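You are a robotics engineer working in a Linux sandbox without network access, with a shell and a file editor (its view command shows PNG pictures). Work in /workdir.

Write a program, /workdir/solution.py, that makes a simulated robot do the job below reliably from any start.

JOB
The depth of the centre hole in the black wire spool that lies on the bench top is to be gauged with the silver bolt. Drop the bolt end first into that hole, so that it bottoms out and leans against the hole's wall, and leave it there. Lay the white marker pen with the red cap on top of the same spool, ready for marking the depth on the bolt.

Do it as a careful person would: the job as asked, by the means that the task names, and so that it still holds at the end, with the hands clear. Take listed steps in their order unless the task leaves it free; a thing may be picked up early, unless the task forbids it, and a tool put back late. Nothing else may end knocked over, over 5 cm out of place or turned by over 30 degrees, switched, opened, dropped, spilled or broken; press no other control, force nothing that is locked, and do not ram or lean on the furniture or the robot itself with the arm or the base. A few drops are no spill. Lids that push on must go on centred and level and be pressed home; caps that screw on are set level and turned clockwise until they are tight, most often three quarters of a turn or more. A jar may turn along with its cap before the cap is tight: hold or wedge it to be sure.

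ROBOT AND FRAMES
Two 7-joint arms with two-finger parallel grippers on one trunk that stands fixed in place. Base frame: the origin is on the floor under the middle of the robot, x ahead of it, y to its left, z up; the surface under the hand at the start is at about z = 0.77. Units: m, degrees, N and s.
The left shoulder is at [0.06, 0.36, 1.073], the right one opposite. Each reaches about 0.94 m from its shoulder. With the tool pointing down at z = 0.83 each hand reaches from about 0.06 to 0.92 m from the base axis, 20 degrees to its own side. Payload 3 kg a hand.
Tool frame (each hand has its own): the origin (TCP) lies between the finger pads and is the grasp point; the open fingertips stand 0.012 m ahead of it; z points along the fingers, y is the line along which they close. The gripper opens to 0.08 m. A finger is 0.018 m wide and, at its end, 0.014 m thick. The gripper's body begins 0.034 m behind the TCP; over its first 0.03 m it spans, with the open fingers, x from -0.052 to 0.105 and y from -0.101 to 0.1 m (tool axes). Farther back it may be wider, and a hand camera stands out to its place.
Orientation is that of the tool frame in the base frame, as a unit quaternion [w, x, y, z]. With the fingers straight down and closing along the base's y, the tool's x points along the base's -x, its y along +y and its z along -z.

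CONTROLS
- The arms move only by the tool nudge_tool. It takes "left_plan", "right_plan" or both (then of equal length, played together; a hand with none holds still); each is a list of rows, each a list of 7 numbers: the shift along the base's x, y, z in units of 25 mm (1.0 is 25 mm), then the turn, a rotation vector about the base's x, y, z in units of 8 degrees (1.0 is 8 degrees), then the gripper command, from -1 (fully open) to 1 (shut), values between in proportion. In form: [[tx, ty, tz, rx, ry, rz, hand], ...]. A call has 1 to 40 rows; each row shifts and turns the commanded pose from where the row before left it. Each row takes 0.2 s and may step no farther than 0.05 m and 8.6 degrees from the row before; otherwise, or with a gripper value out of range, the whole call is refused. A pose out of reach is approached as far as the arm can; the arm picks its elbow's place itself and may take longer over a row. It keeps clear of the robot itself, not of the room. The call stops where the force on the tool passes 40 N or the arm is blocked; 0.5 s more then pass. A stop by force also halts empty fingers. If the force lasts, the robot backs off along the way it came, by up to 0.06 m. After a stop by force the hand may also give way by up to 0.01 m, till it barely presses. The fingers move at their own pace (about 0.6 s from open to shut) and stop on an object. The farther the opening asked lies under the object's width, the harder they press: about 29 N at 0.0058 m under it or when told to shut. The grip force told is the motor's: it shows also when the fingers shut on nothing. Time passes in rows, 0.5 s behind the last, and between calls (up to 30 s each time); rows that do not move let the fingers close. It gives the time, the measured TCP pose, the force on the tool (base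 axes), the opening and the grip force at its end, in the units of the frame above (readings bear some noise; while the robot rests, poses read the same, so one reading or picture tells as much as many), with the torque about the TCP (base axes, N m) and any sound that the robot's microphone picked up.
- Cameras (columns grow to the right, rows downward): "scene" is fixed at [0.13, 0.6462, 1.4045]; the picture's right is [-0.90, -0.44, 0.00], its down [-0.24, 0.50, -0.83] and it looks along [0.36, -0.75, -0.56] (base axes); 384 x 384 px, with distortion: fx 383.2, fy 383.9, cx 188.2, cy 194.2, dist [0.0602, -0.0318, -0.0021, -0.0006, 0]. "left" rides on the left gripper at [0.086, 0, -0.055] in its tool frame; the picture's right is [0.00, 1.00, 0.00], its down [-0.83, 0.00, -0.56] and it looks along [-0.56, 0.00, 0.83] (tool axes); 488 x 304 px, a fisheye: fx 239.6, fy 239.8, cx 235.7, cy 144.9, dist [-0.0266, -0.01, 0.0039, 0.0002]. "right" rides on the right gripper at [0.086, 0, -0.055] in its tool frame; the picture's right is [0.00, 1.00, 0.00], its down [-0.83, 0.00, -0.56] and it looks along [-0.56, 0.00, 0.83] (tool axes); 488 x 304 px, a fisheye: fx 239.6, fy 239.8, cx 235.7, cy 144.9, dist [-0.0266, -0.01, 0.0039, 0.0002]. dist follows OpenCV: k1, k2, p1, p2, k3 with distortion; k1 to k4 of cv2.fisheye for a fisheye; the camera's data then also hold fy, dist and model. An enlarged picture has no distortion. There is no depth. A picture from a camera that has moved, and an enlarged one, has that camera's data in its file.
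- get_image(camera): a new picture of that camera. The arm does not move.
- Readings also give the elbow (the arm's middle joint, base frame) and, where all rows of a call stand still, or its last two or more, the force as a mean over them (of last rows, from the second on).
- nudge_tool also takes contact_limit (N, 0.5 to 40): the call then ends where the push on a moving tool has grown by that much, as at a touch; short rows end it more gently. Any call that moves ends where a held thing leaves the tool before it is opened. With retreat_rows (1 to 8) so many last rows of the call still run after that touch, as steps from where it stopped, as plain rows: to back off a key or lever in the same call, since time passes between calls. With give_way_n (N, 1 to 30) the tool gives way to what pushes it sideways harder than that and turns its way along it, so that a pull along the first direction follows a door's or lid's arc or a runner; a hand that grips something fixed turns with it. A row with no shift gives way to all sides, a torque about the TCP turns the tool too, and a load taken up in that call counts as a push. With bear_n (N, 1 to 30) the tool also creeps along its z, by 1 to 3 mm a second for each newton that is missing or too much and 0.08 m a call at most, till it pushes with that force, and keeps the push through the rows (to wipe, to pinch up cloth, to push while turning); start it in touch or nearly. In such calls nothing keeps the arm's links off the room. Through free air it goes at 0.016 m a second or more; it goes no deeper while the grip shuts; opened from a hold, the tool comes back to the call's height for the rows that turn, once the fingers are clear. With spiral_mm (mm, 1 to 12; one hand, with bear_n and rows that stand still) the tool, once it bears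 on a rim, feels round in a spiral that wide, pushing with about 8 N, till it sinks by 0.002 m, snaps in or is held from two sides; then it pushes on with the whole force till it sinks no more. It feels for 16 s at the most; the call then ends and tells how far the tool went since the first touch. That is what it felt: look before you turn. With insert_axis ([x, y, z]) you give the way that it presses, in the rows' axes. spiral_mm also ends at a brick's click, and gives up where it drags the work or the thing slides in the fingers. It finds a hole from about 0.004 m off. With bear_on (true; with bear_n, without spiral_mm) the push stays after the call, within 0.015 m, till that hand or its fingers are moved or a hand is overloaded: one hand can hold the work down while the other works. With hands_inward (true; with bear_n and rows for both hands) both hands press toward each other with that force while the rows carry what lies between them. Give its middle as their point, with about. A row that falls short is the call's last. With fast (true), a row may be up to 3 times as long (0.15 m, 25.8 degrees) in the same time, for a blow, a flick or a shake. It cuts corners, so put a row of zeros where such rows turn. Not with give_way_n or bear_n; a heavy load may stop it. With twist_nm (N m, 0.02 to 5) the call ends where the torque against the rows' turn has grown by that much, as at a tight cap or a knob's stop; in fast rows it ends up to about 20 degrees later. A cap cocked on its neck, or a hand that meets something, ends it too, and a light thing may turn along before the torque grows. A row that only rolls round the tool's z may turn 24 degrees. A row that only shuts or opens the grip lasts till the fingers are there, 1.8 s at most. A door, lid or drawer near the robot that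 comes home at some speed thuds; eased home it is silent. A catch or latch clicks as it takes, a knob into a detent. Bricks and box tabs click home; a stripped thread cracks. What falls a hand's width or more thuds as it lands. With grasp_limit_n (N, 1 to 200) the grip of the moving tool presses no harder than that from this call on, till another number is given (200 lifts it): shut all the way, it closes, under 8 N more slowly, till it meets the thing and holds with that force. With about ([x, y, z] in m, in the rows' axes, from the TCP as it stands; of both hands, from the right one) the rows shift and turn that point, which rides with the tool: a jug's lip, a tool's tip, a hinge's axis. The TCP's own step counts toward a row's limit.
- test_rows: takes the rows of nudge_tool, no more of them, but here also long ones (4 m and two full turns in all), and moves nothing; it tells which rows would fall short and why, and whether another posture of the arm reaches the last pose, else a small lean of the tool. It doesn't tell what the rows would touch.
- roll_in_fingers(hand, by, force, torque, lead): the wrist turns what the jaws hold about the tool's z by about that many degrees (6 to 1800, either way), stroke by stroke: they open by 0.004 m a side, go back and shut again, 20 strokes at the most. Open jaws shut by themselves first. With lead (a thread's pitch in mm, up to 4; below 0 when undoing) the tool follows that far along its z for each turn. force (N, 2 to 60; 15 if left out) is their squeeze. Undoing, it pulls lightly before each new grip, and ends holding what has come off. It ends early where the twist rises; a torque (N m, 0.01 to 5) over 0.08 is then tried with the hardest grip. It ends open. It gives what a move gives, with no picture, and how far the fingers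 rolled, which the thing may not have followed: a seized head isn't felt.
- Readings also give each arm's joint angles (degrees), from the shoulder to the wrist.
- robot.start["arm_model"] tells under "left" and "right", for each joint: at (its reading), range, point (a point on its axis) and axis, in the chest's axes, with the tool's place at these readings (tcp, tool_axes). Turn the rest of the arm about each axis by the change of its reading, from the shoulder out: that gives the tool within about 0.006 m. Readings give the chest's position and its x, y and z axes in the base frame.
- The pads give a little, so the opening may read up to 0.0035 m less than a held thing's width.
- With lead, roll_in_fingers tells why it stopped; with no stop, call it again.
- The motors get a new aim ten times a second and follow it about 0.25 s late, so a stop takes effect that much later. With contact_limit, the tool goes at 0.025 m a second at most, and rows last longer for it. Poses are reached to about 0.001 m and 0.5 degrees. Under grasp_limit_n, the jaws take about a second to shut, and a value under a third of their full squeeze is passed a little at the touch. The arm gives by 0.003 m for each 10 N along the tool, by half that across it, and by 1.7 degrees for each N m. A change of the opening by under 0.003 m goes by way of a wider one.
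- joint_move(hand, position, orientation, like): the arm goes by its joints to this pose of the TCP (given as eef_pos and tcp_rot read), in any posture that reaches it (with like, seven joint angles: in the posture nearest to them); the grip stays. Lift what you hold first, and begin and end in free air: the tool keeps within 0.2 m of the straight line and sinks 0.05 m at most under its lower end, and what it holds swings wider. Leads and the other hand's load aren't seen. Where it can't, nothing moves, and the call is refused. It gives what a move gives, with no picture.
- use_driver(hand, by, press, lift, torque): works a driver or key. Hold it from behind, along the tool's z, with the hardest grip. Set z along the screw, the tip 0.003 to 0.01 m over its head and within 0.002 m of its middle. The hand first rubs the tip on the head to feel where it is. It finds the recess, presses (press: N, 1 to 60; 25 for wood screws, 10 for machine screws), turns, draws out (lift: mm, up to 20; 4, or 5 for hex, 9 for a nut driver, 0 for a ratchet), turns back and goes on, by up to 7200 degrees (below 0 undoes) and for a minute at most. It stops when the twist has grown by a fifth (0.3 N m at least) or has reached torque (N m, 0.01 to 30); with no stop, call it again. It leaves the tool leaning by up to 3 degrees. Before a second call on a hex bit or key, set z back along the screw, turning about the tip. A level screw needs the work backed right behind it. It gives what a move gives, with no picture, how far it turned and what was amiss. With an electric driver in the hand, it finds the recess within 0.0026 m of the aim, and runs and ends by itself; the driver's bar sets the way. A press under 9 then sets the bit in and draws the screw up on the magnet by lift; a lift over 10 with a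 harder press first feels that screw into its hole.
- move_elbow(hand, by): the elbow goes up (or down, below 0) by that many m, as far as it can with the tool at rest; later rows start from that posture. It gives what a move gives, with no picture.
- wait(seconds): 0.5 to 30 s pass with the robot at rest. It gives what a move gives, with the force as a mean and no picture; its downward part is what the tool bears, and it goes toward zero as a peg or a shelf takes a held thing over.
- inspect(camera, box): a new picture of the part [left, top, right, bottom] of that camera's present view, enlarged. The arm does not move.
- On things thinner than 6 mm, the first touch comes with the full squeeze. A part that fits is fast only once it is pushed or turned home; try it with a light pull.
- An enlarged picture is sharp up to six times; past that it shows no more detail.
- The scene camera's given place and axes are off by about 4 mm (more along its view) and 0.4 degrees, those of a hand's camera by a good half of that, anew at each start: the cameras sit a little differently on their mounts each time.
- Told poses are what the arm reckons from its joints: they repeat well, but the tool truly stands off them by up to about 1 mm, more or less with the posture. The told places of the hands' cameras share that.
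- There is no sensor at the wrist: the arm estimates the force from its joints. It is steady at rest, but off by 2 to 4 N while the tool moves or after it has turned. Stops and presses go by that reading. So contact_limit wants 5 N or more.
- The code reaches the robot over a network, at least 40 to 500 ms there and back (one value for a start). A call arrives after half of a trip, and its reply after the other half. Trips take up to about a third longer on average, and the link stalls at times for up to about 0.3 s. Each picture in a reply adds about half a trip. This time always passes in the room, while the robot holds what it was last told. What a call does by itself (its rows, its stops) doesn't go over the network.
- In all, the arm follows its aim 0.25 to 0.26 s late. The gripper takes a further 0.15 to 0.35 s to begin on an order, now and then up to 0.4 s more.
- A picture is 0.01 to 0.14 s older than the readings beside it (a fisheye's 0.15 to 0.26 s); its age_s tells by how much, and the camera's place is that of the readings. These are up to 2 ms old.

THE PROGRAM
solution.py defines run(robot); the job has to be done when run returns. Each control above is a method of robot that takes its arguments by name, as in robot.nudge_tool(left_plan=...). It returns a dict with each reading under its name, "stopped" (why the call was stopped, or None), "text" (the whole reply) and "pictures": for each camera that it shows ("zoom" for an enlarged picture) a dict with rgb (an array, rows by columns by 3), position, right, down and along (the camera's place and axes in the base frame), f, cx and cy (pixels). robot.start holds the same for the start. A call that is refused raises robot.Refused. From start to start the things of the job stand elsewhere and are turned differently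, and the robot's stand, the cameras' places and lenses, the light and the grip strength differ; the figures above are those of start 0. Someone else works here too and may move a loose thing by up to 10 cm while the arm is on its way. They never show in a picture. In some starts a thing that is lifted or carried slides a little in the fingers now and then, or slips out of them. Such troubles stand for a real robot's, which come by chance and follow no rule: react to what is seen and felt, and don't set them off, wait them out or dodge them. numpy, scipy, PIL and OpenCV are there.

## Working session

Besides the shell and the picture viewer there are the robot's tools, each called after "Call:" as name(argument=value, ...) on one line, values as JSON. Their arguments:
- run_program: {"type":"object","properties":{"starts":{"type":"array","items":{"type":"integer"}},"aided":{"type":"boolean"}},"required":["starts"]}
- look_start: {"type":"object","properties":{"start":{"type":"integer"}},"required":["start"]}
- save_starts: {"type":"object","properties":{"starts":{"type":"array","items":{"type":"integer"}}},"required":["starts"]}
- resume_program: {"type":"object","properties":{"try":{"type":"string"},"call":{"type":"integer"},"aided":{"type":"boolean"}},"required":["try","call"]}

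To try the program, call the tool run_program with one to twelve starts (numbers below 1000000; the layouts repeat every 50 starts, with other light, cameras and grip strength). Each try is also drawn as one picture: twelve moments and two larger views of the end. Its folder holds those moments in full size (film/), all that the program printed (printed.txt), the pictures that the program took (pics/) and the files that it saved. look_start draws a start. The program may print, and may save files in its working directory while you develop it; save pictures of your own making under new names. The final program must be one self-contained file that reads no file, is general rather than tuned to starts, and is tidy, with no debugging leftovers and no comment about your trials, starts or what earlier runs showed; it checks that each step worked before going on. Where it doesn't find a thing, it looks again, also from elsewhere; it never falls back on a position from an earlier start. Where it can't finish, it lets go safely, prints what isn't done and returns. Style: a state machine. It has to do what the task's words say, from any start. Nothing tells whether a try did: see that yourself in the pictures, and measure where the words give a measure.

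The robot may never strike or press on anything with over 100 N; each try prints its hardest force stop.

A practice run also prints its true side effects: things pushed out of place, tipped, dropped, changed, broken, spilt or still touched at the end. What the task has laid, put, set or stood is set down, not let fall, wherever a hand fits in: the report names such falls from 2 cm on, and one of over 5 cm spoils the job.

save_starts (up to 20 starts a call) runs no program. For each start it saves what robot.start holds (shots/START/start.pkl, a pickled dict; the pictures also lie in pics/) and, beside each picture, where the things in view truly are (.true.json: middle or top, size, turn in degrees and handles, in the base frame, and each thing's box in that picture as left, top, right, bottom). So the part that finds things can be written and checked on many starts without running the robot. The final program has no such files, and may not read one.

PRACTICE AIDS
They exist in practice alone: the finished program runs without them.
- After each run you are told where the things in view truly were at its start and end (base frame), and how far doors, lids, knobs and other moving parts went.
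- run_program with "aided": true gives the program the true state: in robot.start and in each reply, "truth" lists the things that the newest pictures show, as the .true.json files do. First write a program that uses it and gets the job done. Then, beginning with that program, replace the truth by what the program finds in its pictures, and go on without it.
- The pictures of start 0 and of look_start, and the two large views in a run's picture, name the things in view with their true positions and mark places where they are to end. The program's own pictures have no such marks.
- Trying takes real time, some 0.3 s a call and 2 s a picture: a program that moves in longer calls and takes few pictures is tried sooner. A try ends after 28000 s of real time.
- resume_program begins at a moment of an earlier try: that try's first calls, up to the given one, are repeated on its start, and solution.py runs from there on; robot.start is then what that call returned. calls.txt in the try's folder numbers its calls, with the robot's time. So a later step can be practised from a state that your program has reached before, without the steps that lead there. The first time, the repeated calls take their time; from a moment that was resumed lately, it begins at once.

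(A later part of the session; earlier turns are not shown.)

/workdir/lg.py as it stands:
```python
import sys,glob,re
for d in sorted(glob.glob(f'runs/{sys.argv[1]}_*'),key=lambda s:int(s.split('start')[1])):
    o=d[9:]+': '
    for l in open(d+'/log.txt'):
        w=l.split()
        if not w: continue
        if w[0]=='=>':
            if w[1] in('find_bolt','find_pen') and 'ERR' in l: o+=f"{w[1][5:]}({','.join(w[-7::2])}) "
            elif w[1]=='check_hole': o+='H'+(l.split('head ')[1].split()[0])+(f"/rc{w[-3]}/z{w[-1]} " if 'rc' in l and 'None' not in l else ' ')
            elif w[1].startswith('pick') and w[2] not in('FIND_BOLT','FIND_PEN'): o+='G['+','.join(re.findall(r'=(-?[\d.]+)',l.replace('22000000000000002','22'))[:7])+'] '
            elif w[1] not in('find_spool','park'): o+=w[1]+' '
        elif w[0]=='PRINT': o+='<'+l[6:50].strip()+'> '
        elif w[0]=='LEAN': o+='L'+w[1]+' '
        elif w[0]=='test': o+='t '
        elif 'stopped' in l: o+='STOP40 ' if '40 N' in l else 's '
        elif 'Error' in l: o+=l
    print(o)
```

Call:
run_program(starts=[2,7,8,9,14,47], aided=true)

```text
start 2: the program ran to its end; ended at 787 s after 345 calls; force stops 0; side effects: none; picture: runs/032_start2/film.png
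truly, at the start (base frame, m): bolt middle [0.495, 0.348, 0.779], turned 92.0 degrees; welding wire spool middle [0.53, 0.05, 0.797], turned -90.0 degrees; marker pen middle [0.529, -0.137, 0.779], turned 63.0 degrees; abrasive sponge middle [0.665, -0.22, 0.786]; torch trigger middle [0.757, -0.133, 0.788], slid to -0.0 (shut 0.0, open 0.005); welding torch middle [0.761, -0.101, 0.788], turned -145.0 degrees; aluminium test plate middle [0.73, 0.275, 0.773], turned -92.0 degrees; gas nozzle middle [0.75, 0.062, 0.788], turned -145.0 degrees; pliers middle [0.672, 0.509, 0.778], turned -94.0 degrees; wire brush middle [0.775, 0.5, 0.79], turned -86.0 degrees
truly, at the end (base frame, m): bolt middle [0.527, 0.05, 0.793], turned -108.0 degrees; welding wire spool middle [0.53, 0.05, 0.797], turned -90.0 degrees; marker pen middle [0.568, 0.027, 0.834], turned 60.0 degrees; pliers middle [0.672, 0.509, 0.778], turned -94.0 degrees
truly, parts that move: torch trigger slides from 0 (shut) to 5 (open) mm: -0 at the start, -0 to -0 on the way, -0 at the end; front push clamp lever turns from 0 (shut) to 72 (open) degrees: -0 at the start, -0 to -0 on the way, -0 at the end; front push clamp link turns from 0 (shut) to 36 (open) degrees: -0 at the start, -0 to -0 on the way, -0 at the end; arc switch turns from 0 (shut) to 60 (open) degrees: 0 at the start, 0 to 0 on the way, 0 at the end; front push clamp plunger slides from 0 (shut) to 35 (open) mm: 0.7 at the start, 0.7 to 0.7 on the way, 0.7 at the end
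PLACED 0.0 0.01 [0.533, 0.06, 0.798] 94
Done: the bolt leans in the hole and the pen lies on the spool.

start 7: the program ran to its end; ended at 1173 s after 442 calls; force stops 1, the hardest at 40 N; side effects: none; picture: runs/032_start7/film.png
truly, at the start (base frame, m): bolt middle [0.58, 0.248, 0.779], turned 122.0 degrees; welding wire spool middle [0.41, 0.032, 0.797], turned 86.0 degrees; marker pen middle [0.428, -0.269, 0.779], turned -26.0 degrees; abrasive sponge middle [0.615, -0.27, 0.786]; aluminium test plate middle [0.68, 0.225, 0.773], turned -92.0 degrees; torch trigger middle [0.707, -0.183, 0.788], slid to -0.0 (shut 0.0, open 0.005); welding torch middle [0.711, -0.151, 0.788], turned -145.0 degrees; front push clamp lever middle [0.927, 0.093, 0.969], turned to -0.0 degrees (shut 0.0, open 72.0); wire brush middle [0.725, 0.45, 0.79], turned -86.0 degrees; rusty steel flat bar middle [0.8, 0.315, 0.772], turned -90.0 degrees; front push clamp link middle [0.939, 0.093, 0.938], turned to -0.0 degrees (shut 0.0, open 36.0); gas nozzle middle [0.7, 0.012, 0.788], turned -145.0 degrees; pliers middle [0.622, 0.46, 0.778], turned -94.0 degrees
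truly, at the end (base frame, m): bolt middle [0.412, 0.037, 0.798], turned -81.0 degrees; welding wire spool middle [0.41, 0.032, 0.797], turned 86.0 degrees; marker pen middle [0.428, -0.269, 0.779], turned -26.0 degrees; pliers middle [0.622, 0.46, 0.778], turned -94.0 degrees; abrasive sponge middle [0.615, -0.27, 0.786]; arc switch middle [0.688, 0.635, 0.832], turned to 0.0 degrees (shut 0.0, open 60.0)
truly, parts that move: torch trigger slides from 0 (shut) to 5 (open) mm: -0 at the start, -0 to -0 on the way, -0 at the end; front push clamp lever turns from 0 (shut) to 72 (open) degrees: -0 at the start, -0 to -0 on the way, -0 at the end; front push clamp link turns from 0 (shut) to 36 (open) degrees: -0 at the start, -0 to -0 on the way, -0 at the end; arc switch turns from 0 (shut) to 60 (open) degrees: 0 at the start, 0 to 0 on the way, 0 at the end; work lamp switch turns from 0 (shut) to 60 (open) degrees: 60 at the start, 60 to 60 on the way, 60 at the end
The bolt has moved.
PLACED 0.0 0.005 [0.412, 0.037, 0.798] 94
Not done: the bolt is not seen to lean in the hole.
Not done: the pen is not seen to lie on the spool.

start 8: the program ran to its end; ended at 622 s after 272 calls; force stops 0; side effects: none; picture: runs/032_start8/film.png
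truly, at the start (base frame, m): bolt middle [0.477, 0.295, 0.779], turned -90.0 degrees; welding wire spool middle [0.53, 0.0, 0.797], turned -90.0 degrees; marker pen middle [0.509, -0.19, 0.779], turned -143.0 degrees; pliers middle [0.672, 0.459, 0.778], turned -94.0 degrees; abrasive sponge middle [0.665, -0.27, 0.786]; wire brush middle [0.775, 0.45, 0.79], turned -86.0 degrees; aluminium test plate middle [0.73, 0.225, 0.773], turned -92.0 degrees; torch trigger middle [0.757, -0.183, 0.788], slid to -0.0 (shut 0.0, open 0.005); welding torch middle [0.761, -0.151, 0.788], turned -145.0 degrees; arc switch middle [0.738, 0.635, 0.832], turned to 0.0 degrees (shut 0.0, open 60.0); rusty steel flat bar middle [0.85, 0.315, 0.772], turned -90.0 degrees
truly, at the end (base frame, m): bolt middle [0.534, 0.007, 0.799], turned -137.0 degrees; welding wire spool middle [0.53, 0.0, 0.797], turned -90.0 degrees; marker pen middle [0.56, -0.029, 0.834], turned -135.0 degrees; pliers middle [0.672, 0.459, 0.778], turned -94.0 degrees
truly, parts that move: torch trigger slides from 0 (shut) to 5 (open) mm: -0 at the start, -0 to -0 on the way, -0 at the end; arc switch turns from 0 (shut) to 60 (open) degrees: 0 at the start, 0 to 0 on the way, 0 at the end; front push clamp lever turns from 0 (shut) to 72 (open) degrees: -0 at the start, -0 to -0 on the way, -0 at the end; front push clamp plunger slides from 0 (shut) to 35 (open) mm: 0.7 at the start, 0.7 to 0.7 on the way, 0.7 at the end; front push clamp link turns from 0 (shut) to 36 (open) degrees: -0 at the start, -0 to -0 on the way, -0 at the end
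PLACED 0.0 0.005 [0.532, 0.003, 0.798] 94
Done: the bolt leans in the hole and the pen lies on the spool.

start 9: the program ran to its end; ended at 400 s after 177 calls; force stops 0; side effects: none; picture: runs/032_start9/film.png
truly, at the start (base frame, m): bolt middle [0.589, 0.243, 0.779], turned 0.0 degrees; welding wire spool middle [0.45, 0.045, 0.797], turned -2.0 degrees; marker pen middle [0.521, -0.206, 0.779], turned 126.0 degrees; abrasive sponge middle [0.665, -0.27, 0.786]; torch trigger middle [0.757, -0.183, 0.788], slid to -0.0 (shut 0.0, open 0.005); welding torch middle [0.761, -0.151, 0.788], turned -145.0 degrees; aluminium test plate middle [0.73, 0.225, 0.773], turned -92.0 degrees; gas nozzle middle [0.75, 0.012, 0.788], turned -145.0 degrees; pliers middle [0.672, 0.459, 0.778], turned -94.0 degrees; wire brush middle [0.775, 0.45, 0.79], turned -86.0 degrees
truly, at the end (base frame, m): bolt middle [0.444, 0.038, 0.799], turned 78.0 degrees; welding wire spool middle [0.45, 0.045, 0.797], turned -2.0 degrees; marker pen middle [0.489, 0.065, 0.834], turned 120.0 degrees; pliers middle [0.672, 0.459, 0.778], turned -94.0 degrees
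truly, parts that move: torch trigger slides from 0 (shut) to 5 (open) mm: -0 at the start, -0 to -0 on the way, -0 at the end; front push clamp lever turns from 0 (shut) to 72 (open) degrees: -0 at the start, -0 to -0 on the way, -0 at the end; front push clamp link turns from 0 (shut) to 36 (open) degrees: -0 at the start, -0 to -0 on the way, -0 at the end; arc switch turns from 0 (shut) to 60 (open) degrees: 0 at the start, 0 to 0 on the way, 0 at the end
The bolt has moved.
pick_bolt: the grasp missed
pick_bolt: the grasp missed
pick_bolt: the grasp missed
PLACED 5.0 0.005 [0.644, 0.169, 0.776] 119
Done: the bolt leans in the hole and the pen lies on the spool.

start 14: the program ran to its end; ended at 426 s after 194 calls; force stops 0; side effects: none; picture: runs/032_start14/film.png
truly, at the start (base frame, m): bolt middle [0.523, 0.202, 0.779], turned 17.0 degrees; welding wire spool middle [0.48, -0.05, 0.797], turned -90.0 degrees; marker pen middle [0.435, -0.34, 0.779], turned -8.0 degrees; abrasive sponge middle [0.615, -0.32, 0.786]; torch trigger middle [0.707, -0.233, 0.788], slid to -0.0 (shut 0.0, open 0.005); aluminium test plate middle [0.68, 0.175, 0.773], turned -92.0 degrees; welding torch middle [0.711, -0.201, 0.788], turned -145.0 degrees; pliers middle [0.622, 0.409, 0.778], turned -94.0 degrees; wire brush middle [0.725, 0.4, 0.79], turned -86.0 degrees
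truly, at the end (base frame, m): bolt middle [0.478, -0.041, 0.798], turned -92.0 degrees; welding wire spool middle [0.48, -0.05, 0.797], turned -90.0 degrees; marker pen middle [0.502, -0.09, 0.834], turned 30.0 degrees; pliers middle [0.622, 0.409, 0.778], turned -94.0 degrees; abrasive sponge middle [0.615, -0.32, 0.786]; arc switch middle [0.688, 0.585, 0.832], turned to 0.0 degrees (shut 0.0, open 60.0)
truly, parts that move: torch trigger slides from 0 (shut) to 5 (open) mm: -0 at the start, -0 to -0 on the way, -0 at the end; arc switch turns from 0 (shut) to 60 (open) degrees: 0 at the start, 0 to 0 on the way, 0 at the end; front push clamp plunger slides from 0 (shut) to 35 (open) mm: 0.7 at the start, 0.7 to 0.7 on the way, 0.7 at the end; front push clamp lever turns from 0 (shut) to 72 (open) degrees: -0 at the start, -0 to -0 on the way, -0 at the end; front push clamp link turns from 0 (shut) to 36 (open) degrees: -0 at the start, -0 to -0 on the way, -0 at the end
PLACED 5.0 0.0 [0.475, -0.056, 0.798] 94
Done: the bolt leans in the hole and the pen lies on the spool.

start 47: the program ran to its end; ended at 425 s after 195 calls; force stops 0; side effects: none; picture: runs/032_start47/film.png
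truly, at the start (base frame, m): bolt middle [0.439, 0.268, 0.779], turned -130.0 degrees; welding wire spool middle [0.405, 0.017, 0.797], turned 4.0 degrees; marker pen middle [0.408, -0.164, 0.779], turned -8.0 degrees; abrasive sponge middle [0.615, -0.27, 0.786]; torch trigger middle [0.707, -0.183, 0.788], slid to -0.0 (shut 0.0, open 0.005); welding torch middle [0.711, -0.151, 0.788], turned -145.0 degrees; aluminium test plate middle [0.68, 0.225, 0.773], turned -92.0 degrees; pliers middle [0.622, 0.459, 0.778], turned -94.0 degrees; wire brush middle [0.725, 0.45, 0.79], turned -86.0 degrees; gas nozzle middle [0.7, 0.012, 0.788], turned -145.0 degrees; rusty steel flat bar middle [0.8, 0.315, 0.772], turned -90.0 degrees
truly, at the end (base frame, m): bolt middle [0.407, 0.01, 0.799], turned 123.0 degrees; welding wire spool middle [0.405, 0.017, 0.797], turned 4.0 degrees; marker pen middle [0.405, 0.059, 0.834], turned 0.0 degrees; pliers middle [0.622, 0.459, 0.778], turned -94.0 degrees; abrasive sponge middle [0.615, -0.27, 0.786]; arc switch middle [0.688, 0.635, 0.832], turned to 0.0 degrees (shut 0.0, open 60.0)
truly, parts that move: torch trigger slides from 0 (shut) to 5 (open) mm: -0 at the start, -0 to -0 on the way, -0 at the end; front push clamp lever turns from 0 (shut) to 72 (open) degrees: -0 at the start, -0 to -0 on the way, -0 at the end; arc switch turns from 0 (shut) to 60 (open) degrees: 0 at the start, 0 to 0 on the way, 0 at the end; front push clamp link turns from 0 (shut) to 36 (open) degrees: -0 at the start, -0 to -0 on the way, -0 at the end; front push clamp plunger slides from 0 (shut) to 35 (open) mm: 0.7 at the start, 0.7 to 0.7 on the way, 0.7 at the end
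PLACED 0.0 0.0 [0.407, 0.017, 0.798] 94
The pen has moved.
Done: the bolt leans in the hole and the pen lies on the spool.
```

```bash
cd /workdir && python3 lg.py 032; show(){ cut -c1-300 $1 | sed -e 's/\] \[[-0-9, ]*\] /] /' -e 's/mark.*//' -e 's/stopped in row \([0-9]*\) ([a-z]* hand): \(.\{25\}\)[^|]*/STOP \1 \2/' | grep -vE '^  pic'; }; show runs/032_start7/log.txt | awk '/PLACED/{p=1} p' | head -70
```

```text
start2: H0.0/rc300.0/z0.779 bolt(0.8,-0.5,0.0,1.0) G[0.022,0.009,180,-30,0.0,0.0,0.0] PLACED L0@0.36 H9.6/rc10.4/z0.798 s tip_bolt L0@0.38 H9.7/rc10.4/z0.798 s tip_bolt L0@0.33 H9.7/rc10.4/z0.798 s tip_bolt L0@0.33 H9.8/rc10.4/z0.798 s tip_bolt L0@0.32 H9.8/rc10.4/z0.798 s tip_bolt L0@0.31 H9.6/rc10.4/z0.798 s tip_bolt L0@0.36 H9.7/rc10.4/z0.798 s tip_bolt L0@0.32 H9.7/rc10.4/z0.798 s tip_bolt L0@0.33 H11.6/rc10.4/z0.798 s s pull_bolt bolt(-3.5,-1.0,0.5,85.0) G[-0.007,0.009,0,-30,0.0,140,0] free_bolt bolt(-1.7,2.3,3.0,3.0) G[-0.022,0.018,180,28,0.0,0.0,0.0] drop_bolt L@0.23 H0.4/rc2.0/z0.799 s tip_bolt L42@0.74 H16.3/rc3.0/z0.793 pen(2.7,0.7,0.0,-0.5) G[0,0.017,0,0,0,0.0,0.0] lay_pen L42@0.76 H16.3/rc3.0/z0.793 pen(3.0,1.1,0.0,-0.1) <Done: the bolt leans in the hole and the pen> 
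start7: H0.0/rc274.9/z0.779 bolt(0.7,0.9,0.0,1.0) <The bolt has moved.> pick_bolt bolt(0.7,1.1,0.0,1.0) G[0.022,0.009,180,-30,0.0,0.0,0.0] s bolt(0.3,-0.5,0.0,0.0) G[0.022,0.009,180,-30,0.0,0.0,0.0] PLACED L0@0.39 H4.9/rc5.4/z0.798 s tip_bolt L0@0.39 H5.0/rc5.4/z0.798 s tip_bolt L0@0.36 H5.0/rc5.4/z0.798 s tip_bolt L0@0.40 H4.8/rc5.4/z0.798 s tip_bolt L0@0.38 H4.7/rc5.4/z0.798 s tip_bolt L0@0.37 H4.9/rc5.4/z0.798 s tip_bolt L0@0.39 H4.9/rc5.4/z0.798 s tip_bolt L0@0.38 H5.0/rc5.4/z0.798 s tip_bolt L0@0.42 H4.8/rc5.4/z0.798 s tip_bolt L0@0.41 H5.0/rc5.4/z0.798 s tip_bolt L0@0.38 H5.1/rc5.4/z0.798 s tip_bolt L0@0.40 H4.9/rc5.4/z0.798 s tip_bolt L0@0.40 H4.7/rc5.4/z0.798 s tip_bolt L0@0.45 H4.9/rc5.4/z0.798 STOP40 tip_bolt L0@0.43 H4.9/rc5.4/z0.798 s tip_bolt L0@0.43 H4.8/rc5.4/z0.798 s tip_bolt L0@0.43 H5.0/rc5.4/z0.798 s tip_bolt L0@0.43 H4.9/rc5.4/z0.798 s tip_bolt L0@0.43 H5.1/rc5.4/z0.798 s tip_bolt L0@0.42 H5.0/rc5.4/z0.798 s tip_bolt recover <Not done: the bolt is not seen to lean in th> <Not done: the pen is not seen to lie on the> 
start8: H0.0/rc299.7/z0.779 bolt(-0.8,-0.2,0.0,1.0) G[0.022,0.009,180,-30,0.0,0.0,0.0] PLACED L0@0.36 H3.5/rc3.6/z0.798 s tip_bolt L0@0.32 H3.6/rc3.6/z0.798 s tip_bolt L0@0.33 H3.6/rc3.6/z0.798 s tip_bolt L0@0.34 H3.5/rc3.6/z0.798 s tip_bolt L0@0.37 H3.4/rc3.6/z0.798 s tip_bolt L0@0.32 H3.7/rc3.6/z0.798 s s pull_bolt bolt(-1.9,-0.0,0.5,102.0) G[-0.007,0.009,0,-30,0.0,140,0] free_bolt bolt(-0.6,0.3,3.0,3.0) G[-0.022,0.018,180,28,0.0,0.0,0.0] drop_bolt L23@0.55 H15.8/rc8.1/z0.799 pen(2.6,1.6,0.0,0.1) G[0,0.017,180,0,0,0.0,0.0] lay_pen L23@0.55 H15.8/rc8.1/z0.799 pen(2.0,1.2,0.0,-0.7) <Done: the bolt leans in the hole and the pen> 
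start9: H0.0/rc241.9/z0.779 bolt(0.1,-0.7,0.0,1.0) <The bolt has moved.> pick_bolt bolt(-0.0,-0.3,0.0,0.0) G[0.022,0.009,180,-30,0.0,0.0,0.0] s bolt(-0.9,-2.4,3.0,-4.0) s <pick_bolt: the grasp missed> G[0.022,0.009,180,-30,0.0,0.0,0.0] bolt(0.1,-2.4,3.0,-4.0) s <pick_bolt: the grasp missed> G[0.022,0.009,180,-30,0.0,0.0,0.0] bolt(-0.0,-3.2,3.0,-4.0) s <pick_bolt: the grasp missed> G[0.022,0.009,180,-30,0.0,0.0,0.0] PLACED H0.0/rc230.2/z0.776 bolt(-0.8,-2.8,3.0,-3.0) G[-0.022,0.018,0,-15,0.0,0.0,0.0] drop_bolt L12@0.48 H6.4/rc8.6/z0.799 pen(0.4,1.3,0.0,-0.7) G[0,0.017,0,0,0,0.0,0.0] lay_pen L17@0.43 H16.8/rc9.2/z0.799 pen(0.7,0.5,0.0,-0.7) <Done: the bolt leans in the hole and the pen> 
start14: H0.0/rc255.6/z0.779 bolt(0.1,-0.5,0.0,0.0) G[0.022,0.009,180,-30,0.0,0.0,0.0] PLACED L5@0.31 H6.2/rc7.8/z0.798 s pull_bolt bolt(-2.5,0.9,0.5,134.0) G[-0.007,0.009,0,-30,0.0,120,0] free_bolt bolt(-0.9,0.9,3.0,3.0) G[-0.022,0.018,180,28,0.0,0.0,0.0] drop_bolt L@0.24 H1.0/rc1.0/z0.799 s tip_bolt L11@0.46 H3.2/rc9.2/z0.798 pen(1.0,0.4,0.0,-0.2) G[0,0.017,0,0,0,0.0,0.0] lay_pen L11@0.47 H3.2/rc9.2/z0.798 pen(1.6,1.1,0.0,-0.5) <Done: the bolt leans in the hole and the pen> 
start47: H0.0/rc253.3/z0.779 bolt(-1.8,0.8,0.0,1.0) G[0.022,0.009,180,-30,0.0,0.0,0.0] PLACED L0@0.38 H1.6/rc2.0/z0.798 s pull_bolt bolt(-1.8,1.6,0.5,85.0) G[-0.007,0.009,0,-30,0.0,120,0] free_bolt bolt(-0.9,0.8,3.0,3.0) G[-0.022,0.018,180,28,0.0,0.0,0.0] drop_bolt L19@0.45 H16.0/rc7.3/z0.799 pen(0.5,1.0,0.0,-0.7) <The pen has moved.> pick_pen pen(1.5,1.4,0.0,-0.2) G[0,0.017,0,0,0,0.0,0.0] lay_pen uncover_hole pen(1.0,1.6,0.0,-0.3) L19@0.47 H16.0/rc7.3/z0.799 pen(1.0,1.6,0.0,-0.3) <Done: the bolt leans in the hole and the pen> 
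=> PLACED x 0.0 0.005 bolt[0.412, 0.037, 0.798]y-82.0t94 
STATE find_spool
  mv 149.1 l 5  [0.4626, 0.0326, 1.0236] w 0.0801 F [3.4, -1.7, 0.4]  | bolt[0.412, 0.037, 0.798]y-82.0t94 
  mv 152.6 l 7  [0.4627, 0.0315, 0.9573] w 0.0801 F [0.9, -2.8, 0.6]  | bolt[0.412, 0.037, 0.798]y-82.0t94 
=> find_spool CHECK_HOLE 
STATE check_hole
  mv 156.4 l 11  [0.4126, 0.0347, 0.9159] w 0.0801 F [2.2, -3.0, -0.4]  | bolt[0.412, 0.037, 0.798]y-82.0t94 
  mv 161.9 l 20  [0.4095, 0.0285, 0.9154] w 0.0801 F [0.5, -0.5, 0.6]  | bolt[0.412, 0.037, 0.798]y-82.0t94 
  mv 167.7 l 21  [0.406, 0.0336, 0.9153] w 0.0801 F [0.8, -2.2, 1.8]  | bolt[0.412, 0.037, 0.798]y-82.0t94 
LEAN 0@0.39
=> check_hole TIP_BOLT spool [0.4094 0.0323 0.825 ] mount [-5.5 -0.6  4.9] head 4.9 ERR [-0.6  0.3] rc 5.4 z 0.798
STATE tip_bolt
  mv 174.6 l 18  [0.4217, 0.067, 0.8747] w 0.0 F [-1.4, -2.9, 1.2]  | bolt[0.412, 0.037, 0.798]y-82.0t94 
  mv 176.2 l 3 feel [0.4209, 0.0675, 0.8669] w 0.0 F [0.1, 2.3, -0.2]  | bolt[0.412, 0.037, 0.798]y-82.0t94 
  mv 183.4 l 38 feel [0.4215, 0.0674, 0.8376] w 0.0 F [0.1, 1.9, 0.0] STOP 32 the force on the tool cha| bolt[0.412, 0.037, 0.798]y-82.0t94 
  mv 184.9 l 3  [0.4213, 0.0675, 0.8384] w 0.0 F [-0.3, 0.9, -0.6]  | bolt[0.412, 0.037, 0.798]y-82.0t94 
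  mv 192.2 l 32 feel [0.4125, 0.0401, 0.838] w 0.0 F [0.9, -1.9, 0.9]  | bolt[0.411, 0.03, 0.799]y-93.0t107 
=> tip_bolt FIND_SPOOL 
STATE find_spool
  mv 193.9 l 4  [0.4124, 0.0398, 0.8749] w 0.0 F [0.8, -1.3, 0.7]  | bolt[0.412, 0.037, 0.798]y-82.0t94 
  mv 199.5 l 19  [0.4622, 0.0329, 1.0238] w 0.0796 F [3.5, -3.5, 0.5]  | bolt[0.412, 0.037, 0.798]y-82.0t94 
  mv 203.1 l 7  [0.4619, 0.0321, 0.9581] w 0.0796 F [2.8, -2.9, -0.7]  | bolt[0.412, 0.037, 0.798]y-82.0t94 
=> find_spool CHECK_HOLE 
STATE check_hole
  mv 206.8 l 11  [0.4121, 0.0339, 0.9148] w 0.0796 F [3.3, -2.2, 0.0]  | bolt[0.412, 0.037, 0.798]y-82.0t94 
  mv 212.6 l 21  [0.4111, 0.0292, 0.9154] w 0.0796 F [1.7, -1.3, 1.2]  | bolt[0.412, 0.037, 0.798]y-82.0t94 
  mv 218.2 l 20  [0.4061, 0.0337, 0.9151] w 0.0796 F [1.2, -1.3, -0.7]  | bolt[0.412, 0.037, 0.798]y-82.0t94 
LEAN 0@0.39
=> check_hole TIP_BOLT spool [0.4094 0.0323 0.825 ] mount [-5.4 -0.8  4.8] head 5.0 ERR [-0.6  0.3] rc 5.4 z 0.798
STATE tip_bolt
  mv 225.5 l 18  [0.4181, 0.0682, 0.8747] w 0.0 F [1.4, -2.2, 0.9]  | bolt[0.412, 0.037, 0.798]y-82.0t94 
  mv 227.1 l 3 feel [0.4195, 0.0675, 0.8664] w 0.0 F [-0.8, 1.5, 0.9]  | bolt[0.412, 0.037, 0.798]y-82.0t94 
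  mv 234.7 l 38 feel [0.4193, 0.0681, 0.8375] w 0.0 F [-1.2, 0.0, -0.5] STOP 34 the force on the tool cha| bolt[0.412, 0.037, 0.798]y-82.0t94 
  mv 236.2 l 3  [0.4195, 0.0679, 0.8387] w 0.0 F [-1.0, -0.5, -0.5]  | bolt[0.412, 0.037, 0.798]y-82.0t94 
  mv 243.5 l 32 feel [0.4104, 0.0408, 0.8383] w 0.0 F [2.1, -0.3, -0.6]  | bolt[0.411, 0.031, 0.799]y-93.0t107 
=> tip_bolt FIND_SPOOL 
STATE find_spool
  mv 245.2 l 4  [0.4102, 0.0403, 0.8752] w 0.0 F [1.5, 0.9, -1.4]  | bolt[0.412, 0.037, 0.798]y-82.0t94 
  mv 251.1 l 19  [0.4631, 0.0326, 1.0223] w 0.0797 F [3.4, -1.5, -1.0]  | bolt[0.412, 0.037, 0.798]y-82.0t94 
  mv 254.8 l 7  [0.4605, 0.0322, 0.9573] w 0.0797 F [4.6, -0.5, -0.7]  | bolt[0.412, 0.037, 0.798]y-82.0t94 
=> find_spool CHECK_HOLE 
STATE check_hole
  mv 258.5 l 11  [0.4127, 0.0337, 0.9153] w 0.0797 F [2.8, -1.6, -1.0]  | bolt[0.412, 0.037, 0.798]y-82.0t94 
  mv 264.3 l 21  [0.4091, 0.029, 0.916] w 0.0797 F [1.9, -0.9, -1.4]  | bolt[0.412, 0.037, 0.798]y-82.0t94 
  mv 270.0 l 21  [0.4063, 0.0336, 0.9155] w 0.0797 F [0.7, 0.2, -1.3]  | bolt[0.412, 0.037, 0.798]y-82.0t94 
LEAN 0@0.36
=> check_hole TIP_BOLT spool [0.4094 0.0322 0.825 ] mount [-5.4 -0.5  5. ] head 5.0 ERR [-0.6  0.2] rc 5.4 z 0.798
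STATE tip_bolt
  mv 277.2 l 18  [0.4189, 0.0687, 0.8746] w 0.0 F [-0.6, -1.9, -0.7]  | bolt[0.412, 0.037, 0.798]y-82.0t94 
  mv 278.8 l 3 feel [0.4184, 0.0678, 0.8674] w 0.0 F [1.4, -0.7, -1.1]  | bolt[0.412, 0.037, 0.798]y-82.0t94 
  mv 286.4 l 39 feel [0.4185, 0.0679, 0.8377] w 0.0 F [2.3, 2.1, 1.5] STOP 33 the force on the tool cha| bolt[0.412, 0.037, 0.798]y-82.0t94 
  mv 287.9 l 3  [0.4185, 0.068, 0.8384] w 0.0 F [1.0, 2.0, 0.8]  | bolt[0.412, 0.037, 0.798]y-82.0t94 
  mv 295.2 l 32 feel [0.4096, 0.0414, 0.8383] w 0.0 F [-0.6, 0.0, 0.1]  | bolt[0.411, 0.031, 0.799]y-93.0t106 
=> tip_bolt FIND_SPOOL 
STATE find_spool
  mv 297.0 l 4  [0.4094, 0.0411, 0.8753] w 0.0 F [-0.2, 0.0, -0.2]  | bolt[0.412, 0.037, 0.798]y-82.0t94 
  mv 302.7 l 19  [0.4623, 0.0319, 1.0226] w 0.0801 F [1.5, -0.2, 0.3]  | bolt[0.412, 0.037, 0.798]y-82.0t94 
  mv 306.3 l 7  [0.462, 0.0315, 0.9576] w 0.0801 F [3.1, -1.9, 0.1]  | bolt[0.412, 0.037, 0.798]y-82.0t94 
=> find_spool CHECK_HOLE 
STATE check_hole
  mv 309.9 l 11  [0.4122, 0.0338, 0.9148] w 0.0801 F [3.5, -1.0, 0.7]  | bolt[0.412, 0.037, 0.798]y-82.0t94 
  mv 315.8 l 21  [0.409, 0.0295, 0.9142] w 0.0801 F [-0.1, -1.6, 0.0]  | bolt[0.412, 0.037, 0.798]y-82.0t94 
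  mv 321.2 l 20  [0.4057, 0.0343, 0.9162] w 0.0801 F [-1.0, -2.4, -1.0]  | bolt[0.412, 0.037, 0.798]y-82.0t94 
LEAN 0@0.40
=> check_hole TIP_BOLT spool [0.4095 0.0322 0.825 ] mount [-5.4 -0.7  5.1] head 4.8 ERR [-0.5  0.2] rc 5.4 z 0.798
STATE tip_bolt
  mv 328.1 l 18  [0.4226, 0.0667, 0.8757] w 0.0 F [0.4, -0.3, 1.4]  | bolt[0.412, 0.037, 0.798]y-82.0t94 
  mv 329.8 l 3 feel [0.4212, 0.0659, 0.8668] w 0.0 F [-1.0, 0.0, -1.8]  | bolt[0.412, 0.037, 0.798]y-82.0t94 
  mv 337.1 l 38 feel [0.4218, 0.0667, 0.8373] w 0.0 F [0.9, -0.5, 1.6] STOP 33 the force on the tool cha| bolt[0.412, 0.037, 0.798]y-82.0t94 
  mv 338.8 l 3  [0.4218, 0.0669, 0.8386] w 0.0 F [0.7, 0.0, 0.6]  | bolt[0.412, 0.037, 0.798]y-82.0t94 
```

```bash
cd /workdir && cat > show.sh <<'E'
#!/bin/bash
cut -c1-600 $1 | sed -e 's/\] \[[-0-9, ]*\] /] /' -e 's/mark.*//' -e 's/stopped in row \([0-9]*\) ([a-z]* hand): \(.\{25\}\)[^|]*/STOP \1 \2/' | grep -vE '^  pic'
E
chmod +x show.sh; grep -n -B3 -A4 '40 N' runs/032_start7/log.txt | sed -e 's/mark.*//' | cut -c1-300; echo; ./show.sh runs/032_start14/log.txt | awk '/PLACED/{p=1} p' | head -100
```

```text
380-STATE tip_bolt
381-  mv 839.4 l 18  [0.4207, 0.0676, 0.8744] w 0.0 F [-0.1, -0.1, 0.6] [83, 9, -42, 144, 13, 30, -77]  | bolt[0.412, 0.037, 0.798]y-81.0t94 
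382-  mv 841.0 l 3 feel [0.4206, 0.0674, 0.8673] w 0.0 F [-0.2, -0.5, 0.5] [82, 10, -41, 144, 15, 29, -79]  | bolt[0.412, 0.037, 0.798]y-81.0t94 
383:  mv 848.2 l 39 feel [0.42, 0.067, 0.8374] w 0.0 F [1.6, 0.9, -2.4] [78, 16, -36, 144, 22, 25, -84] stopped in row 32 (left hand): the force on the tool passed its limit at 40 N (the reading | bolt[0.412, 0.037, 0.798]y-81.0t94 
384-  mv 849.7 l 3  [0.42, 0.0671, 0.8385] w 0.0 F [0.4, 0.1, -2.3] [78, 16, -36, 144, 22, 26, -84]  | bolt[0.412, 0.037, 0.798]y-81.0t94 
385-  mv 856.8 l 31 feel [0.411, 0.0383, 0.8381] w 0.0 F [0.0, 0.3, 0.5] [80, 17, -34, 141, 22, 26, -80]  | bolt[0.411, 0.03, 0.799]y-93.0t109 
386-=> tip_bolt FIND_SPOOL 
387-STATE find_spool

=> PLACED x 5.0 0.0 bolt[0.475, -0.056, 0.798]y-134.0t94 
STATE find_spool
  mv 82.6 l 5  [0.5332, -0.0502, 1.023] w 0.0796 F [-1.3, -0.5, 0.5]  | bolt[0.475, -0.056, 0.798]y-134.0t94 
  mv 85.2 l 7  [0.5341, -0.0508, 0.9579] w 0.0796 F [-0.4, 0.4, -0.5]  | bolt[0.475, -0.056, 0.798]y-134.0t94 
=> find_spool CHECK_HOLE 
STATE check_hole
  mv 88.3 l 11  [0.4839, -0.0486, 0.915] w 0.0796 F [-0.4, 0.6, -0.3]  | bolt[0.475, -0.056, 0.798]y-134.0t94 
  mv 93.2 l 20  [0.4806, -0.0533, 0.915] w 0.0796 F [0.8, 1.0, -0.8]  | bolt[0.475, -0.056, 0.798]y-134.0t94 
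  mv 98.2 l 21  [0.4772, -0.0482, 0.915] w 0.0796 F [0.1, 1.0, -1.7]  | bolt[0.475, -0.056, 0.798]y-134.0t94 
LEAN 5@0.31
=> check_hole PULL_BOLT spool [ 0.4805 -0.05    0.825 ] mount [ 1.5 -0.6 -2.6] head 6.2 ERR [ 0.5 -0. ] rc 7.8 z 0.798
STATE pull_bolt
  mv 106.5 l 28  [0.4779, -0.0552, 0.8742] w 0.02 F [-1.3, 0.2, 0.0]  | bolt[0.475, -0.056, 0.798]y-134.0t94 
  mv 107.8 l 3 feel [0.4763, -0.0556, 0.8671] w 0.02 F [1.1, 0.5, -0.6]  | bolt[0.475, -0.056, 0.798]y-134.0t94 
  mv 115.3 l 39 feel [0.4764, -0.0558, 0.8374] w 0.02 F [0.0, 0.6, 1.6] STOP 34 the force on the tool cha| bolt[0.475, -0.056, 0.798]y-134.0t94 
  mv 116.6 l 3  [0.4762, -0.0559, 0.8381] w 0.02 F [0.9, -0.5, 0.0]  | bolt[0.475, -0.056, 0.798]y-134.0t94 
  mv 118.2 l 3  [0.4762, -0.0559, 0.8382] w 0.0108 F [1.1, -1.1, 0.3]  | bolt[0.475, -0.056, 0.798]y-137.0t95 
  mv 120.7 l 9 feel [0.4794, -0.0506, 0.8381] w 0.0108 F [-1.6, 0.2, -0.8]  | bolt[0.477, -0.054, 0.799]y-19.0t89 
  mv 124.5 l 16 feel [0.4805, -0.0503, 0.8257] w 0.0112 F [0.4, 0.9, 2.3]  | bolt[0.478, -0.054, 0.799]y12.0t87 
  mv 126.1 l 3  [0.4804, -0.0503, 0.8252] w 0.0088 F [0.7, 1.8, -0.4]  | bolt[0.48, -0.052, 0.799]y-98.0t93 
  mv 130.6 l 5 feel [0.4809, -0.0499, 0.9106] w 0.0088 F [-0.9, -0.3, -0.5]  | bolt[0.48, -0.052, 0.884]y-97.0t93 
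  mv 132.4 l 6  [0.5103, 0.0014, 0.9091] w 0.0088 F [0.3, -1.0, -0.8]  | bolt[0.509, 0.0, 0.882]y-97.0t93 
  mv 133.7 l 3 feel [0.5109, 0.0022, 0.9087] w 0.0088 F [-1.2, 0.0, 1.0]  | bolt[0.51, 0.001, 0.882]y-97.0t93 
  mv 140.9 l 33 feel [0.5114, 0.0019, 0.8803] w 0.0088 F [-0.3, 0.7, 4.9]  | bolt[0.51, 0.0, 0.854]y-97.0t93 
  mv 143.0 l 3  [0.5114, 0.0019, 0.8804] w 0.0188 F [1.1, 0.2, 0.4]  | bolt[0.509, 0.001, 0.853]y-134.0t94 
=> pull_bolt FIND_BOLT 
STATE find_bolt
  mv 146.6 l 10  [0.5625, 0.0023, 1.0201] w 0.0796 F [-0.2, -0.9, 1.1]  | bolt[0.509, 0.001, 0.853]y-134.0t94 
  mv 153.4 l 21  [0.3805, 0.4489, 1.0997] w 0.0796 F [1.1, -1.1, 0.3]  | bolt[0.509, 0.001, 0.853]y-134.0t94 
  mv 158.0 r 20  [0.4825, -0.0512, 0.915] w 0.08 F [1.2, 0.0, -0.4]  | bolt[0.509, 0.001, 0.853]y-134.0t94 
  mv 162.9 r 20  [0.481, -0.0464, 0.9153] w 0.08 F [-5.0, 1.5, -0.7]  | bolt[0.509, 0.001, 0.853]y-134.0t94 
  mv 168.0 r 21  [0.4776, -0.0518, 0.9153] w 0.08 F [-6.0, 1.5, -0.1]  | bolt[0.509, 0.001, 0.853]y-134.0t94 
  mv 172.2 r 16  [0.6817, 0.0019, 0.8911] w 0.08 F [-5.9, 2.4, 0.2]  | bolt[0.509, 0.001, 0.853]y-134.0t94 
  mv 174.9 r 7  [0.7132, -0.0597, 0.8918] w 0.08 F [-5.6, 1.4, 0.8]  | bolt[0.509, 0.001, 0.853]y-134.0t94 
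  mv 180.4 r 21  [0.4583, -0.3435, 0.8917] w 0.08 F [-0.5, 0.9, 0.2]  | bolt[0.509, 0.001, 0.853]y-134.0t94 
  mv 185.3 r 16  [0.5022, 0.0006, 0.9599] w 0.08 F [0.1, 0.0, -0.4]  | bolt[0.509, 0.001, 0.853]y-134.0t94 
  mv 192.8 r 33  [0.5169, 0.0006, 0.9603] w 0.08 F [-7.0, 1.8, 1.1]  | bolt[0.509, 0.001, 0.853]y-134.0t94 
=> find_bolt PICK_BOLT rod [0.5114 0.0022 0.8535] 0.0 -90.0 ERR along -2.5 across 0.9 z 0.5 yaw 134.0
STATE pick_bolt
  mv 198.3 r 18  [0.5076, 0.0091, 0.8943] w 0.0328 F [-5.3, 2.5, 2.3]  | bolt[0.509, 0.001, 0.853]y-134.0t94 
  mv 199.5 r 3 feel [0.5075, 0.0092, 0.8953] w 0.0328 F [0.5, 0.4, -1.1]  | bolt[0.509, 0.001, 0.853]y-134.0t94 
  mv 206.7 r 33 feel [0.507, 0.0096, 0.8645] w 0.0328 F [0.9, -0.8, -0.2]  | bolt[0.509, 0.001, 0.853]y-134.0t94 
  mv 208.4 r 3  [0.5071, 0.0096, 0.8646] w 0.0084 F [0.9, -1.1, -0.2]  | bolt[0.51, 0.001, 0.853]y-134.0t94 
=> pick_bolt FREE_BOLT Grip(along=-0.007, width=0.009, turn=0, pitch=-30, roll=0.0, skew=120, back=0, slack=0.024, cost=0.0)
STATE free_bolt
  mv 212.6 r 17  [0.5307, -0.0157, 0.8748] w 0.0084 F [-1.4, -2.8, -1.8]  | bolt[0.522, -0.009, 0.866]y-49.0t91 
  mv 214.5 r 5  [0.5303, -0.0155, 0.8747] w 0.0084 F [-1.0, -2.7, -1.8]  | bolt[0.521, -0.009, 0.866]y-49.0t91 
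  mv 215.7 r 3 feel [0.5304, -0.0154, 0.8721] w 0.0084 F [-0.8, -0.2, -0.9]  | bolt[0.521, -0.009, 0.863]y-49.0t91 
  mv 222.9 r 33 feel [0.5308, -0.0154, 0.8427] w 0.0084 F [0.3, 0.4, 5.4]  | bolt[0.522, -0.008, 0.834]y-49.0t91 
  mv 225.0 r 3  [0.5308, -0.0154, 0.8427] w 0.0184 F [0.2, 1.4, 1.5]  | bolt[0.52, -0.011, 0.831]y-46.0t120 
=> free_bolt FIND_BOLT 
STATE find_bolt
  mv 226.4 r 4  [0.5307, -0.0156, 0.8733] w 0.0184 F [0.4, 1.1, -0.4]  | bolt[0.52, -0.011, 0.831]y-46.0t120 
  mv 232.1 r 24  [0.5846, -0.0152, 1.0225] w 0.08 F [6.2, 0.6, 0.7]  | bolt[0.52, -0.011, 0.831]y-46.0t120 
  mv 236.3 r 7  [0.5779, -0.0162, 0.9478] w 0.08 F [6.3, 1.0, 0.7]  | bolt[0.52, -0.011, 0.831]y-46.0t120 
=> find_bolt PICK_BOLT rod [ 0.52   -0.0098  0.834 ] 317.0 0.0 ERR along -0.9 across 0.9 z 3.0 yaw 3.0
STATE pick_bolt
  mv 242.7 r 23  [0.4997, 0.0087, 0.8754] w 0.032 F [1.4, 1.6, 2.1]  | bolt[0.52, -0.011, 0.831]y-46.0t120 
  mv 243.9 r 3 feel [0.5007, 0.0077, 0.8712] w 0.032 F [-0.6, 0.5, -0.5]  | bolt[0.52, -0.011, 0.831]y-46.0t120 
  mv 251.2 r 32 feel [0.5008, 0.0078, 0.8415] w 0.032 F [0.0, -0.3, -0.5]  | bolt[0.52, -0.011, 0.831]y-46.0t120 
  mv 252.8 r 3  [0.5008, 0.0078, 0.8415] w 0.018 F [-0.1, -0.5, -0.6]  | bolt[0.52, -0.011, 0.831]y-45.0t119 
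=> pick_bolt DROP_BOLT Grip(along=-0.022000000000000002, width=0.018, turn=180, pitch=28, roll=0.0, skew=0.0, back=0.0, slack=0.014, cost=0)
STATE drop_bolt
  mv 257.0 r 17  [0.4772, -0.0977, 0.9202] w 0.018 F [1.2, -2.2, -2.5]  | bolt[0.477, -0.097, 0.891]y-103.0t95 
  mv 258.8 r 5  [0.4799, -0.0478, 0.9036] w 0.018 F [-0.1, -2.9, -1.6]  | bolt[0.479, -0.047, 0.875]y-104.0t95 
  mv 267.5 r 40 feel [0.48, -0.0484, 0.8635] w 0.018 F [3.1, 0.8, -0.9]  | bolt[0.479, -0.047, 0.835]y-104.0t95 
  mv 270.5 r 12 feel [0.4798, -0.0482, 0.854] w 0.018 F [-0.8, 0.1, -0.2]  | bolt[0.479, -0.047, 0.825]y-104.0t95 
  mv 272.1 r 3  [0.4798, -0.0482, 0.854] w 0.036 F [-0.9, -0.2, 0.1]  | bolt[0.479, -0.049, 0.799]y155.0t87 
=> drop_bolt FIND_SPOOL 
STATE find_spool
  mv 273.4 r 3  [0.4797, -0.0477, 0.8743] w 0.036 F [-2.1, 0.7, -0.7]  | bolt[0.479, -0.05, 0.799]y130.0t86 
  mv 278.5 r 19  [0.534, -0.0496, 1.0239] w 0.08 F [2.1, 2.3, 0.9]  | bolt[0.479, -0.05, 0.799]y130.0t86 
  mv 281.1 r 7  [0.5324, -0.0511, 0.9577] w 0.08 F [2.6, 0.8, 1.3]  | bolt[0.479, -0.05, 0.799]y130.0t86 
=> find_spool CHECK_HOLE 
STATE check_hole
  mv 284.2 r 11  [0.4819, -0.0519, 0.9153] w 0.08 F [4.9, 0.1, 0.8]  | bolt[0.479, -0.05, 0.799]y130.0t86 
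  mv 289.3 r 21  [0.4807, -0.0472, 0.9151] w 0.08 F [-1.1, 0.7, -1.5]  | bolt[0.479, -0.05, 0.799]y130.0t86 
  mv 294.1 r 20  [0.4772, -0.0515, 0.9154] w 0.08 F [-3.0, 0.9, 1.1]  | bolt[0.479, -0.05, 0.799]y130.0t86 
LEAN @0.24
=> check_hole TIP_BOLT spool [ 0.48   -0.0496  0.825 ] mount [0.5 1.7 0.2] head 1.0 ERR [0.  0.4] rc 1.0 z 0.799
STATE tip_bolt
  mv 300.9 r 20  [0.4771, -0.0818, 0.8751] w 0.0 F [-2.9, 2.1, 0.9]  | bolt[0.479, -0.05, 0.799]y130.0t86 
  mv 302.2 r 3 feel [0.4765, -0.0828, 0.8671] w 0.0 F [1.1, -0.6, 0.4]  | bolt[0.479, -0.05, 0.799]y130.0t86 
  mv 309.4 r 39 feel [0.4765, -0.0822, 0.8373] w 0.0 F [-0.5, -0.7, 1.2] STOP 33 the force on the tool cha| bolt[0.479, -0.05, 0.799]y130.0t86 
  mv 310.7 r 3  [0.4764, -0.0824, 0.8384] w 0.0 F [-0.3, -0.2, 0.6]  | bolt[0.479, -0.05, 0.799]y130.0t86 
  mv 317.8 r 32 feel [0.4791, -0.053, 0.8377] w 0.0 F [0.3, -1.0, -1.1]  | bolt[0.478, -0.041, 0.798]y-92.0t97 
=> tip_bolt FIND_SPOOL 
STATE find_spool
  mv 319.3 r 4  [0.4791, -0.0524, 0.8752] w 0.0 F [1.1, 0.1, -1.9]  | bolt[0.478, -0.041, 0.798]y-92.0t97 
  mv 323.8 r 16  [0.5335, -0.0502, 1.0234] w 0.0796 F [4.1, 0.9, 0.0]  | bolt[0.478, -0.041, 0.798]y-92.0t97 
  mv 326.5 r 7  [0.5323, -0.0476, 0.9577] w 0.0796 F [5.0, -0.6, -1.9]  | bolt[0.478, -0.041, 0.798]y-92.0t97 
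=> find_spool CHECK_HOLE 
STATE check_hole
  mv 329.6 r 11  [0.4826, -0.052, 0.9152] w 0.0796 F [6.9, 0.1, -0.9]  | bolt[0.478, -0.041, 0.798]y-92.0t97 
  mv 334.6 r 21  [0.4813, -0.0467, 0.9155] w 0.0796 F [0.3, 0.6, -1.5]  | bolt[0.478, -0.041, 0.798]y-92.0t97 
  mv 339.5 r 20  [0.476, -0.0513, 0.9151] w 0.0796 F [-1.5, 0.0, -1.8]  | bolt[0.478, -0.041, 0.798]y-92.0t97 
LEAN 11@0.46
=> check_hole FIND_PEN spool [ 0.4801 -0.0498  0.825 ] mount [0.5 1.5 0.2] head 3.2 ERR [0.1 0.2] rc 9.2 z 0.798
STATE find_pen
  mv 347.8 r 32  [0.5124, -0.2194, 1.0918] w 0.0796 F [3.5, -0.3, -0.6]  | bolt[0.478, -0.041, 0.798]y-92.0t97 
```

```bash
cd /workdir && cat t23.py; cat ld.py; cat subs.py; cat mont.py
```

```text
from ld import *
import pickle,sys
from multiprocessing import Pool
def one(d):
    out=[]
    F=sorted(glob.glob(d+'/pics/*.png')); J=[json.load(open(f[:-4]+'.json')) for f in F]
    for i in range(len(F)-3):
        if all('zoom' in f for f in F[i:i+4]) and abs(J[i]['position'][2]-1.045)<.006 and all(abs(j['position'][2]-.9577)<.006 for j in J[i+1:i+4]):
            top,*sl=[loadf(f) for f in F[i:i+4]]
            S=at_height(np.mean([p.eye for p in sl],0),.825); H=[fit_hole(p,S) for p in sl]; ht=fit_hole(top,S)
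            if ht is None or any(h is None for h in H): continue
            S=np.mean([h[0] for h in H],0); b=bolt_at_hole(sl,S)
            pl=Plan(top,ht[0],.03,.0004); r=apart(pl.points,ht[0]); l=pl.blur(pl.light(),.0004)
            l=np.where(r<HOLE_RADIUS,l-np.percentile(l[r<HOLE_RADIUS],40),0)
            v=[cv2.erode(l.astype(np.float32),cv2.getStructuringElement(cv2.MORPH_ELLIPSE,(k,k))).max() for k in (9,15,25)]
            out.append((d[5:],F[i][-12:-9],None if b is None else round(90+b.slope),np.round(v,2),pl.rgb.astype(np.uint8)))
    return out
if __name__=='__main__':
    D=[d for d in sorted(glob.glob('runs/0*')) if int(d[5:8])>=12]
    with Pool(4) as p: R=sum(p.map(one,D),[])
    pickle.dump(R,open('t23.pk','wb')); print(len(R))
import json, numpy as np, glob, time
from PIL import Image
from clean import *
def loadf(f):
    d=json.load(open(f[:-4]+".json"))
    d={k:(np.array(v) if isinstance(v,list) else v) for k,v in d.items()}
    d["rgb"]=np.array(Image.open(f).convert("RGB"))
    return Picture(d)
def load(d,n): return loadf(glob.glob(f"{d}/pics/{n:03d}_*.png")[0])
def sub(path, pairs):
    s=open(path).read()
    for a,b,*n in pairs:
        assert s.count(a)==(n[0] if n else 1),(a,s.count(a))
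        s=s.replace(a,b)
    open(path,'w').write(s)
def between(path,a,b):
    s=open(path).read(); i=s.index(a); return s[i:s.index(b,i)]
import sys,glob
from PIL import Image, ImageDraw
d,out=sys.argv[1:3]; names=sys.argv[3:]
W,H=440,274
im=Image.new("RGB",(3*W,(len(names)+2)//3*H))
for i,n in enumerate(names):
    f=glob.glob(f"{d}/pics/{int(n):03d}_*.png")[0]
    p=Image.open(f).convert("RGB"); p.thumbnail((W,H))
    ImageDraw.Draw(p).text((4,4),n,fill=(255,255,0))
    im.paste(p,((i%3)*W,(i//3)*H))
im.save(out)
```

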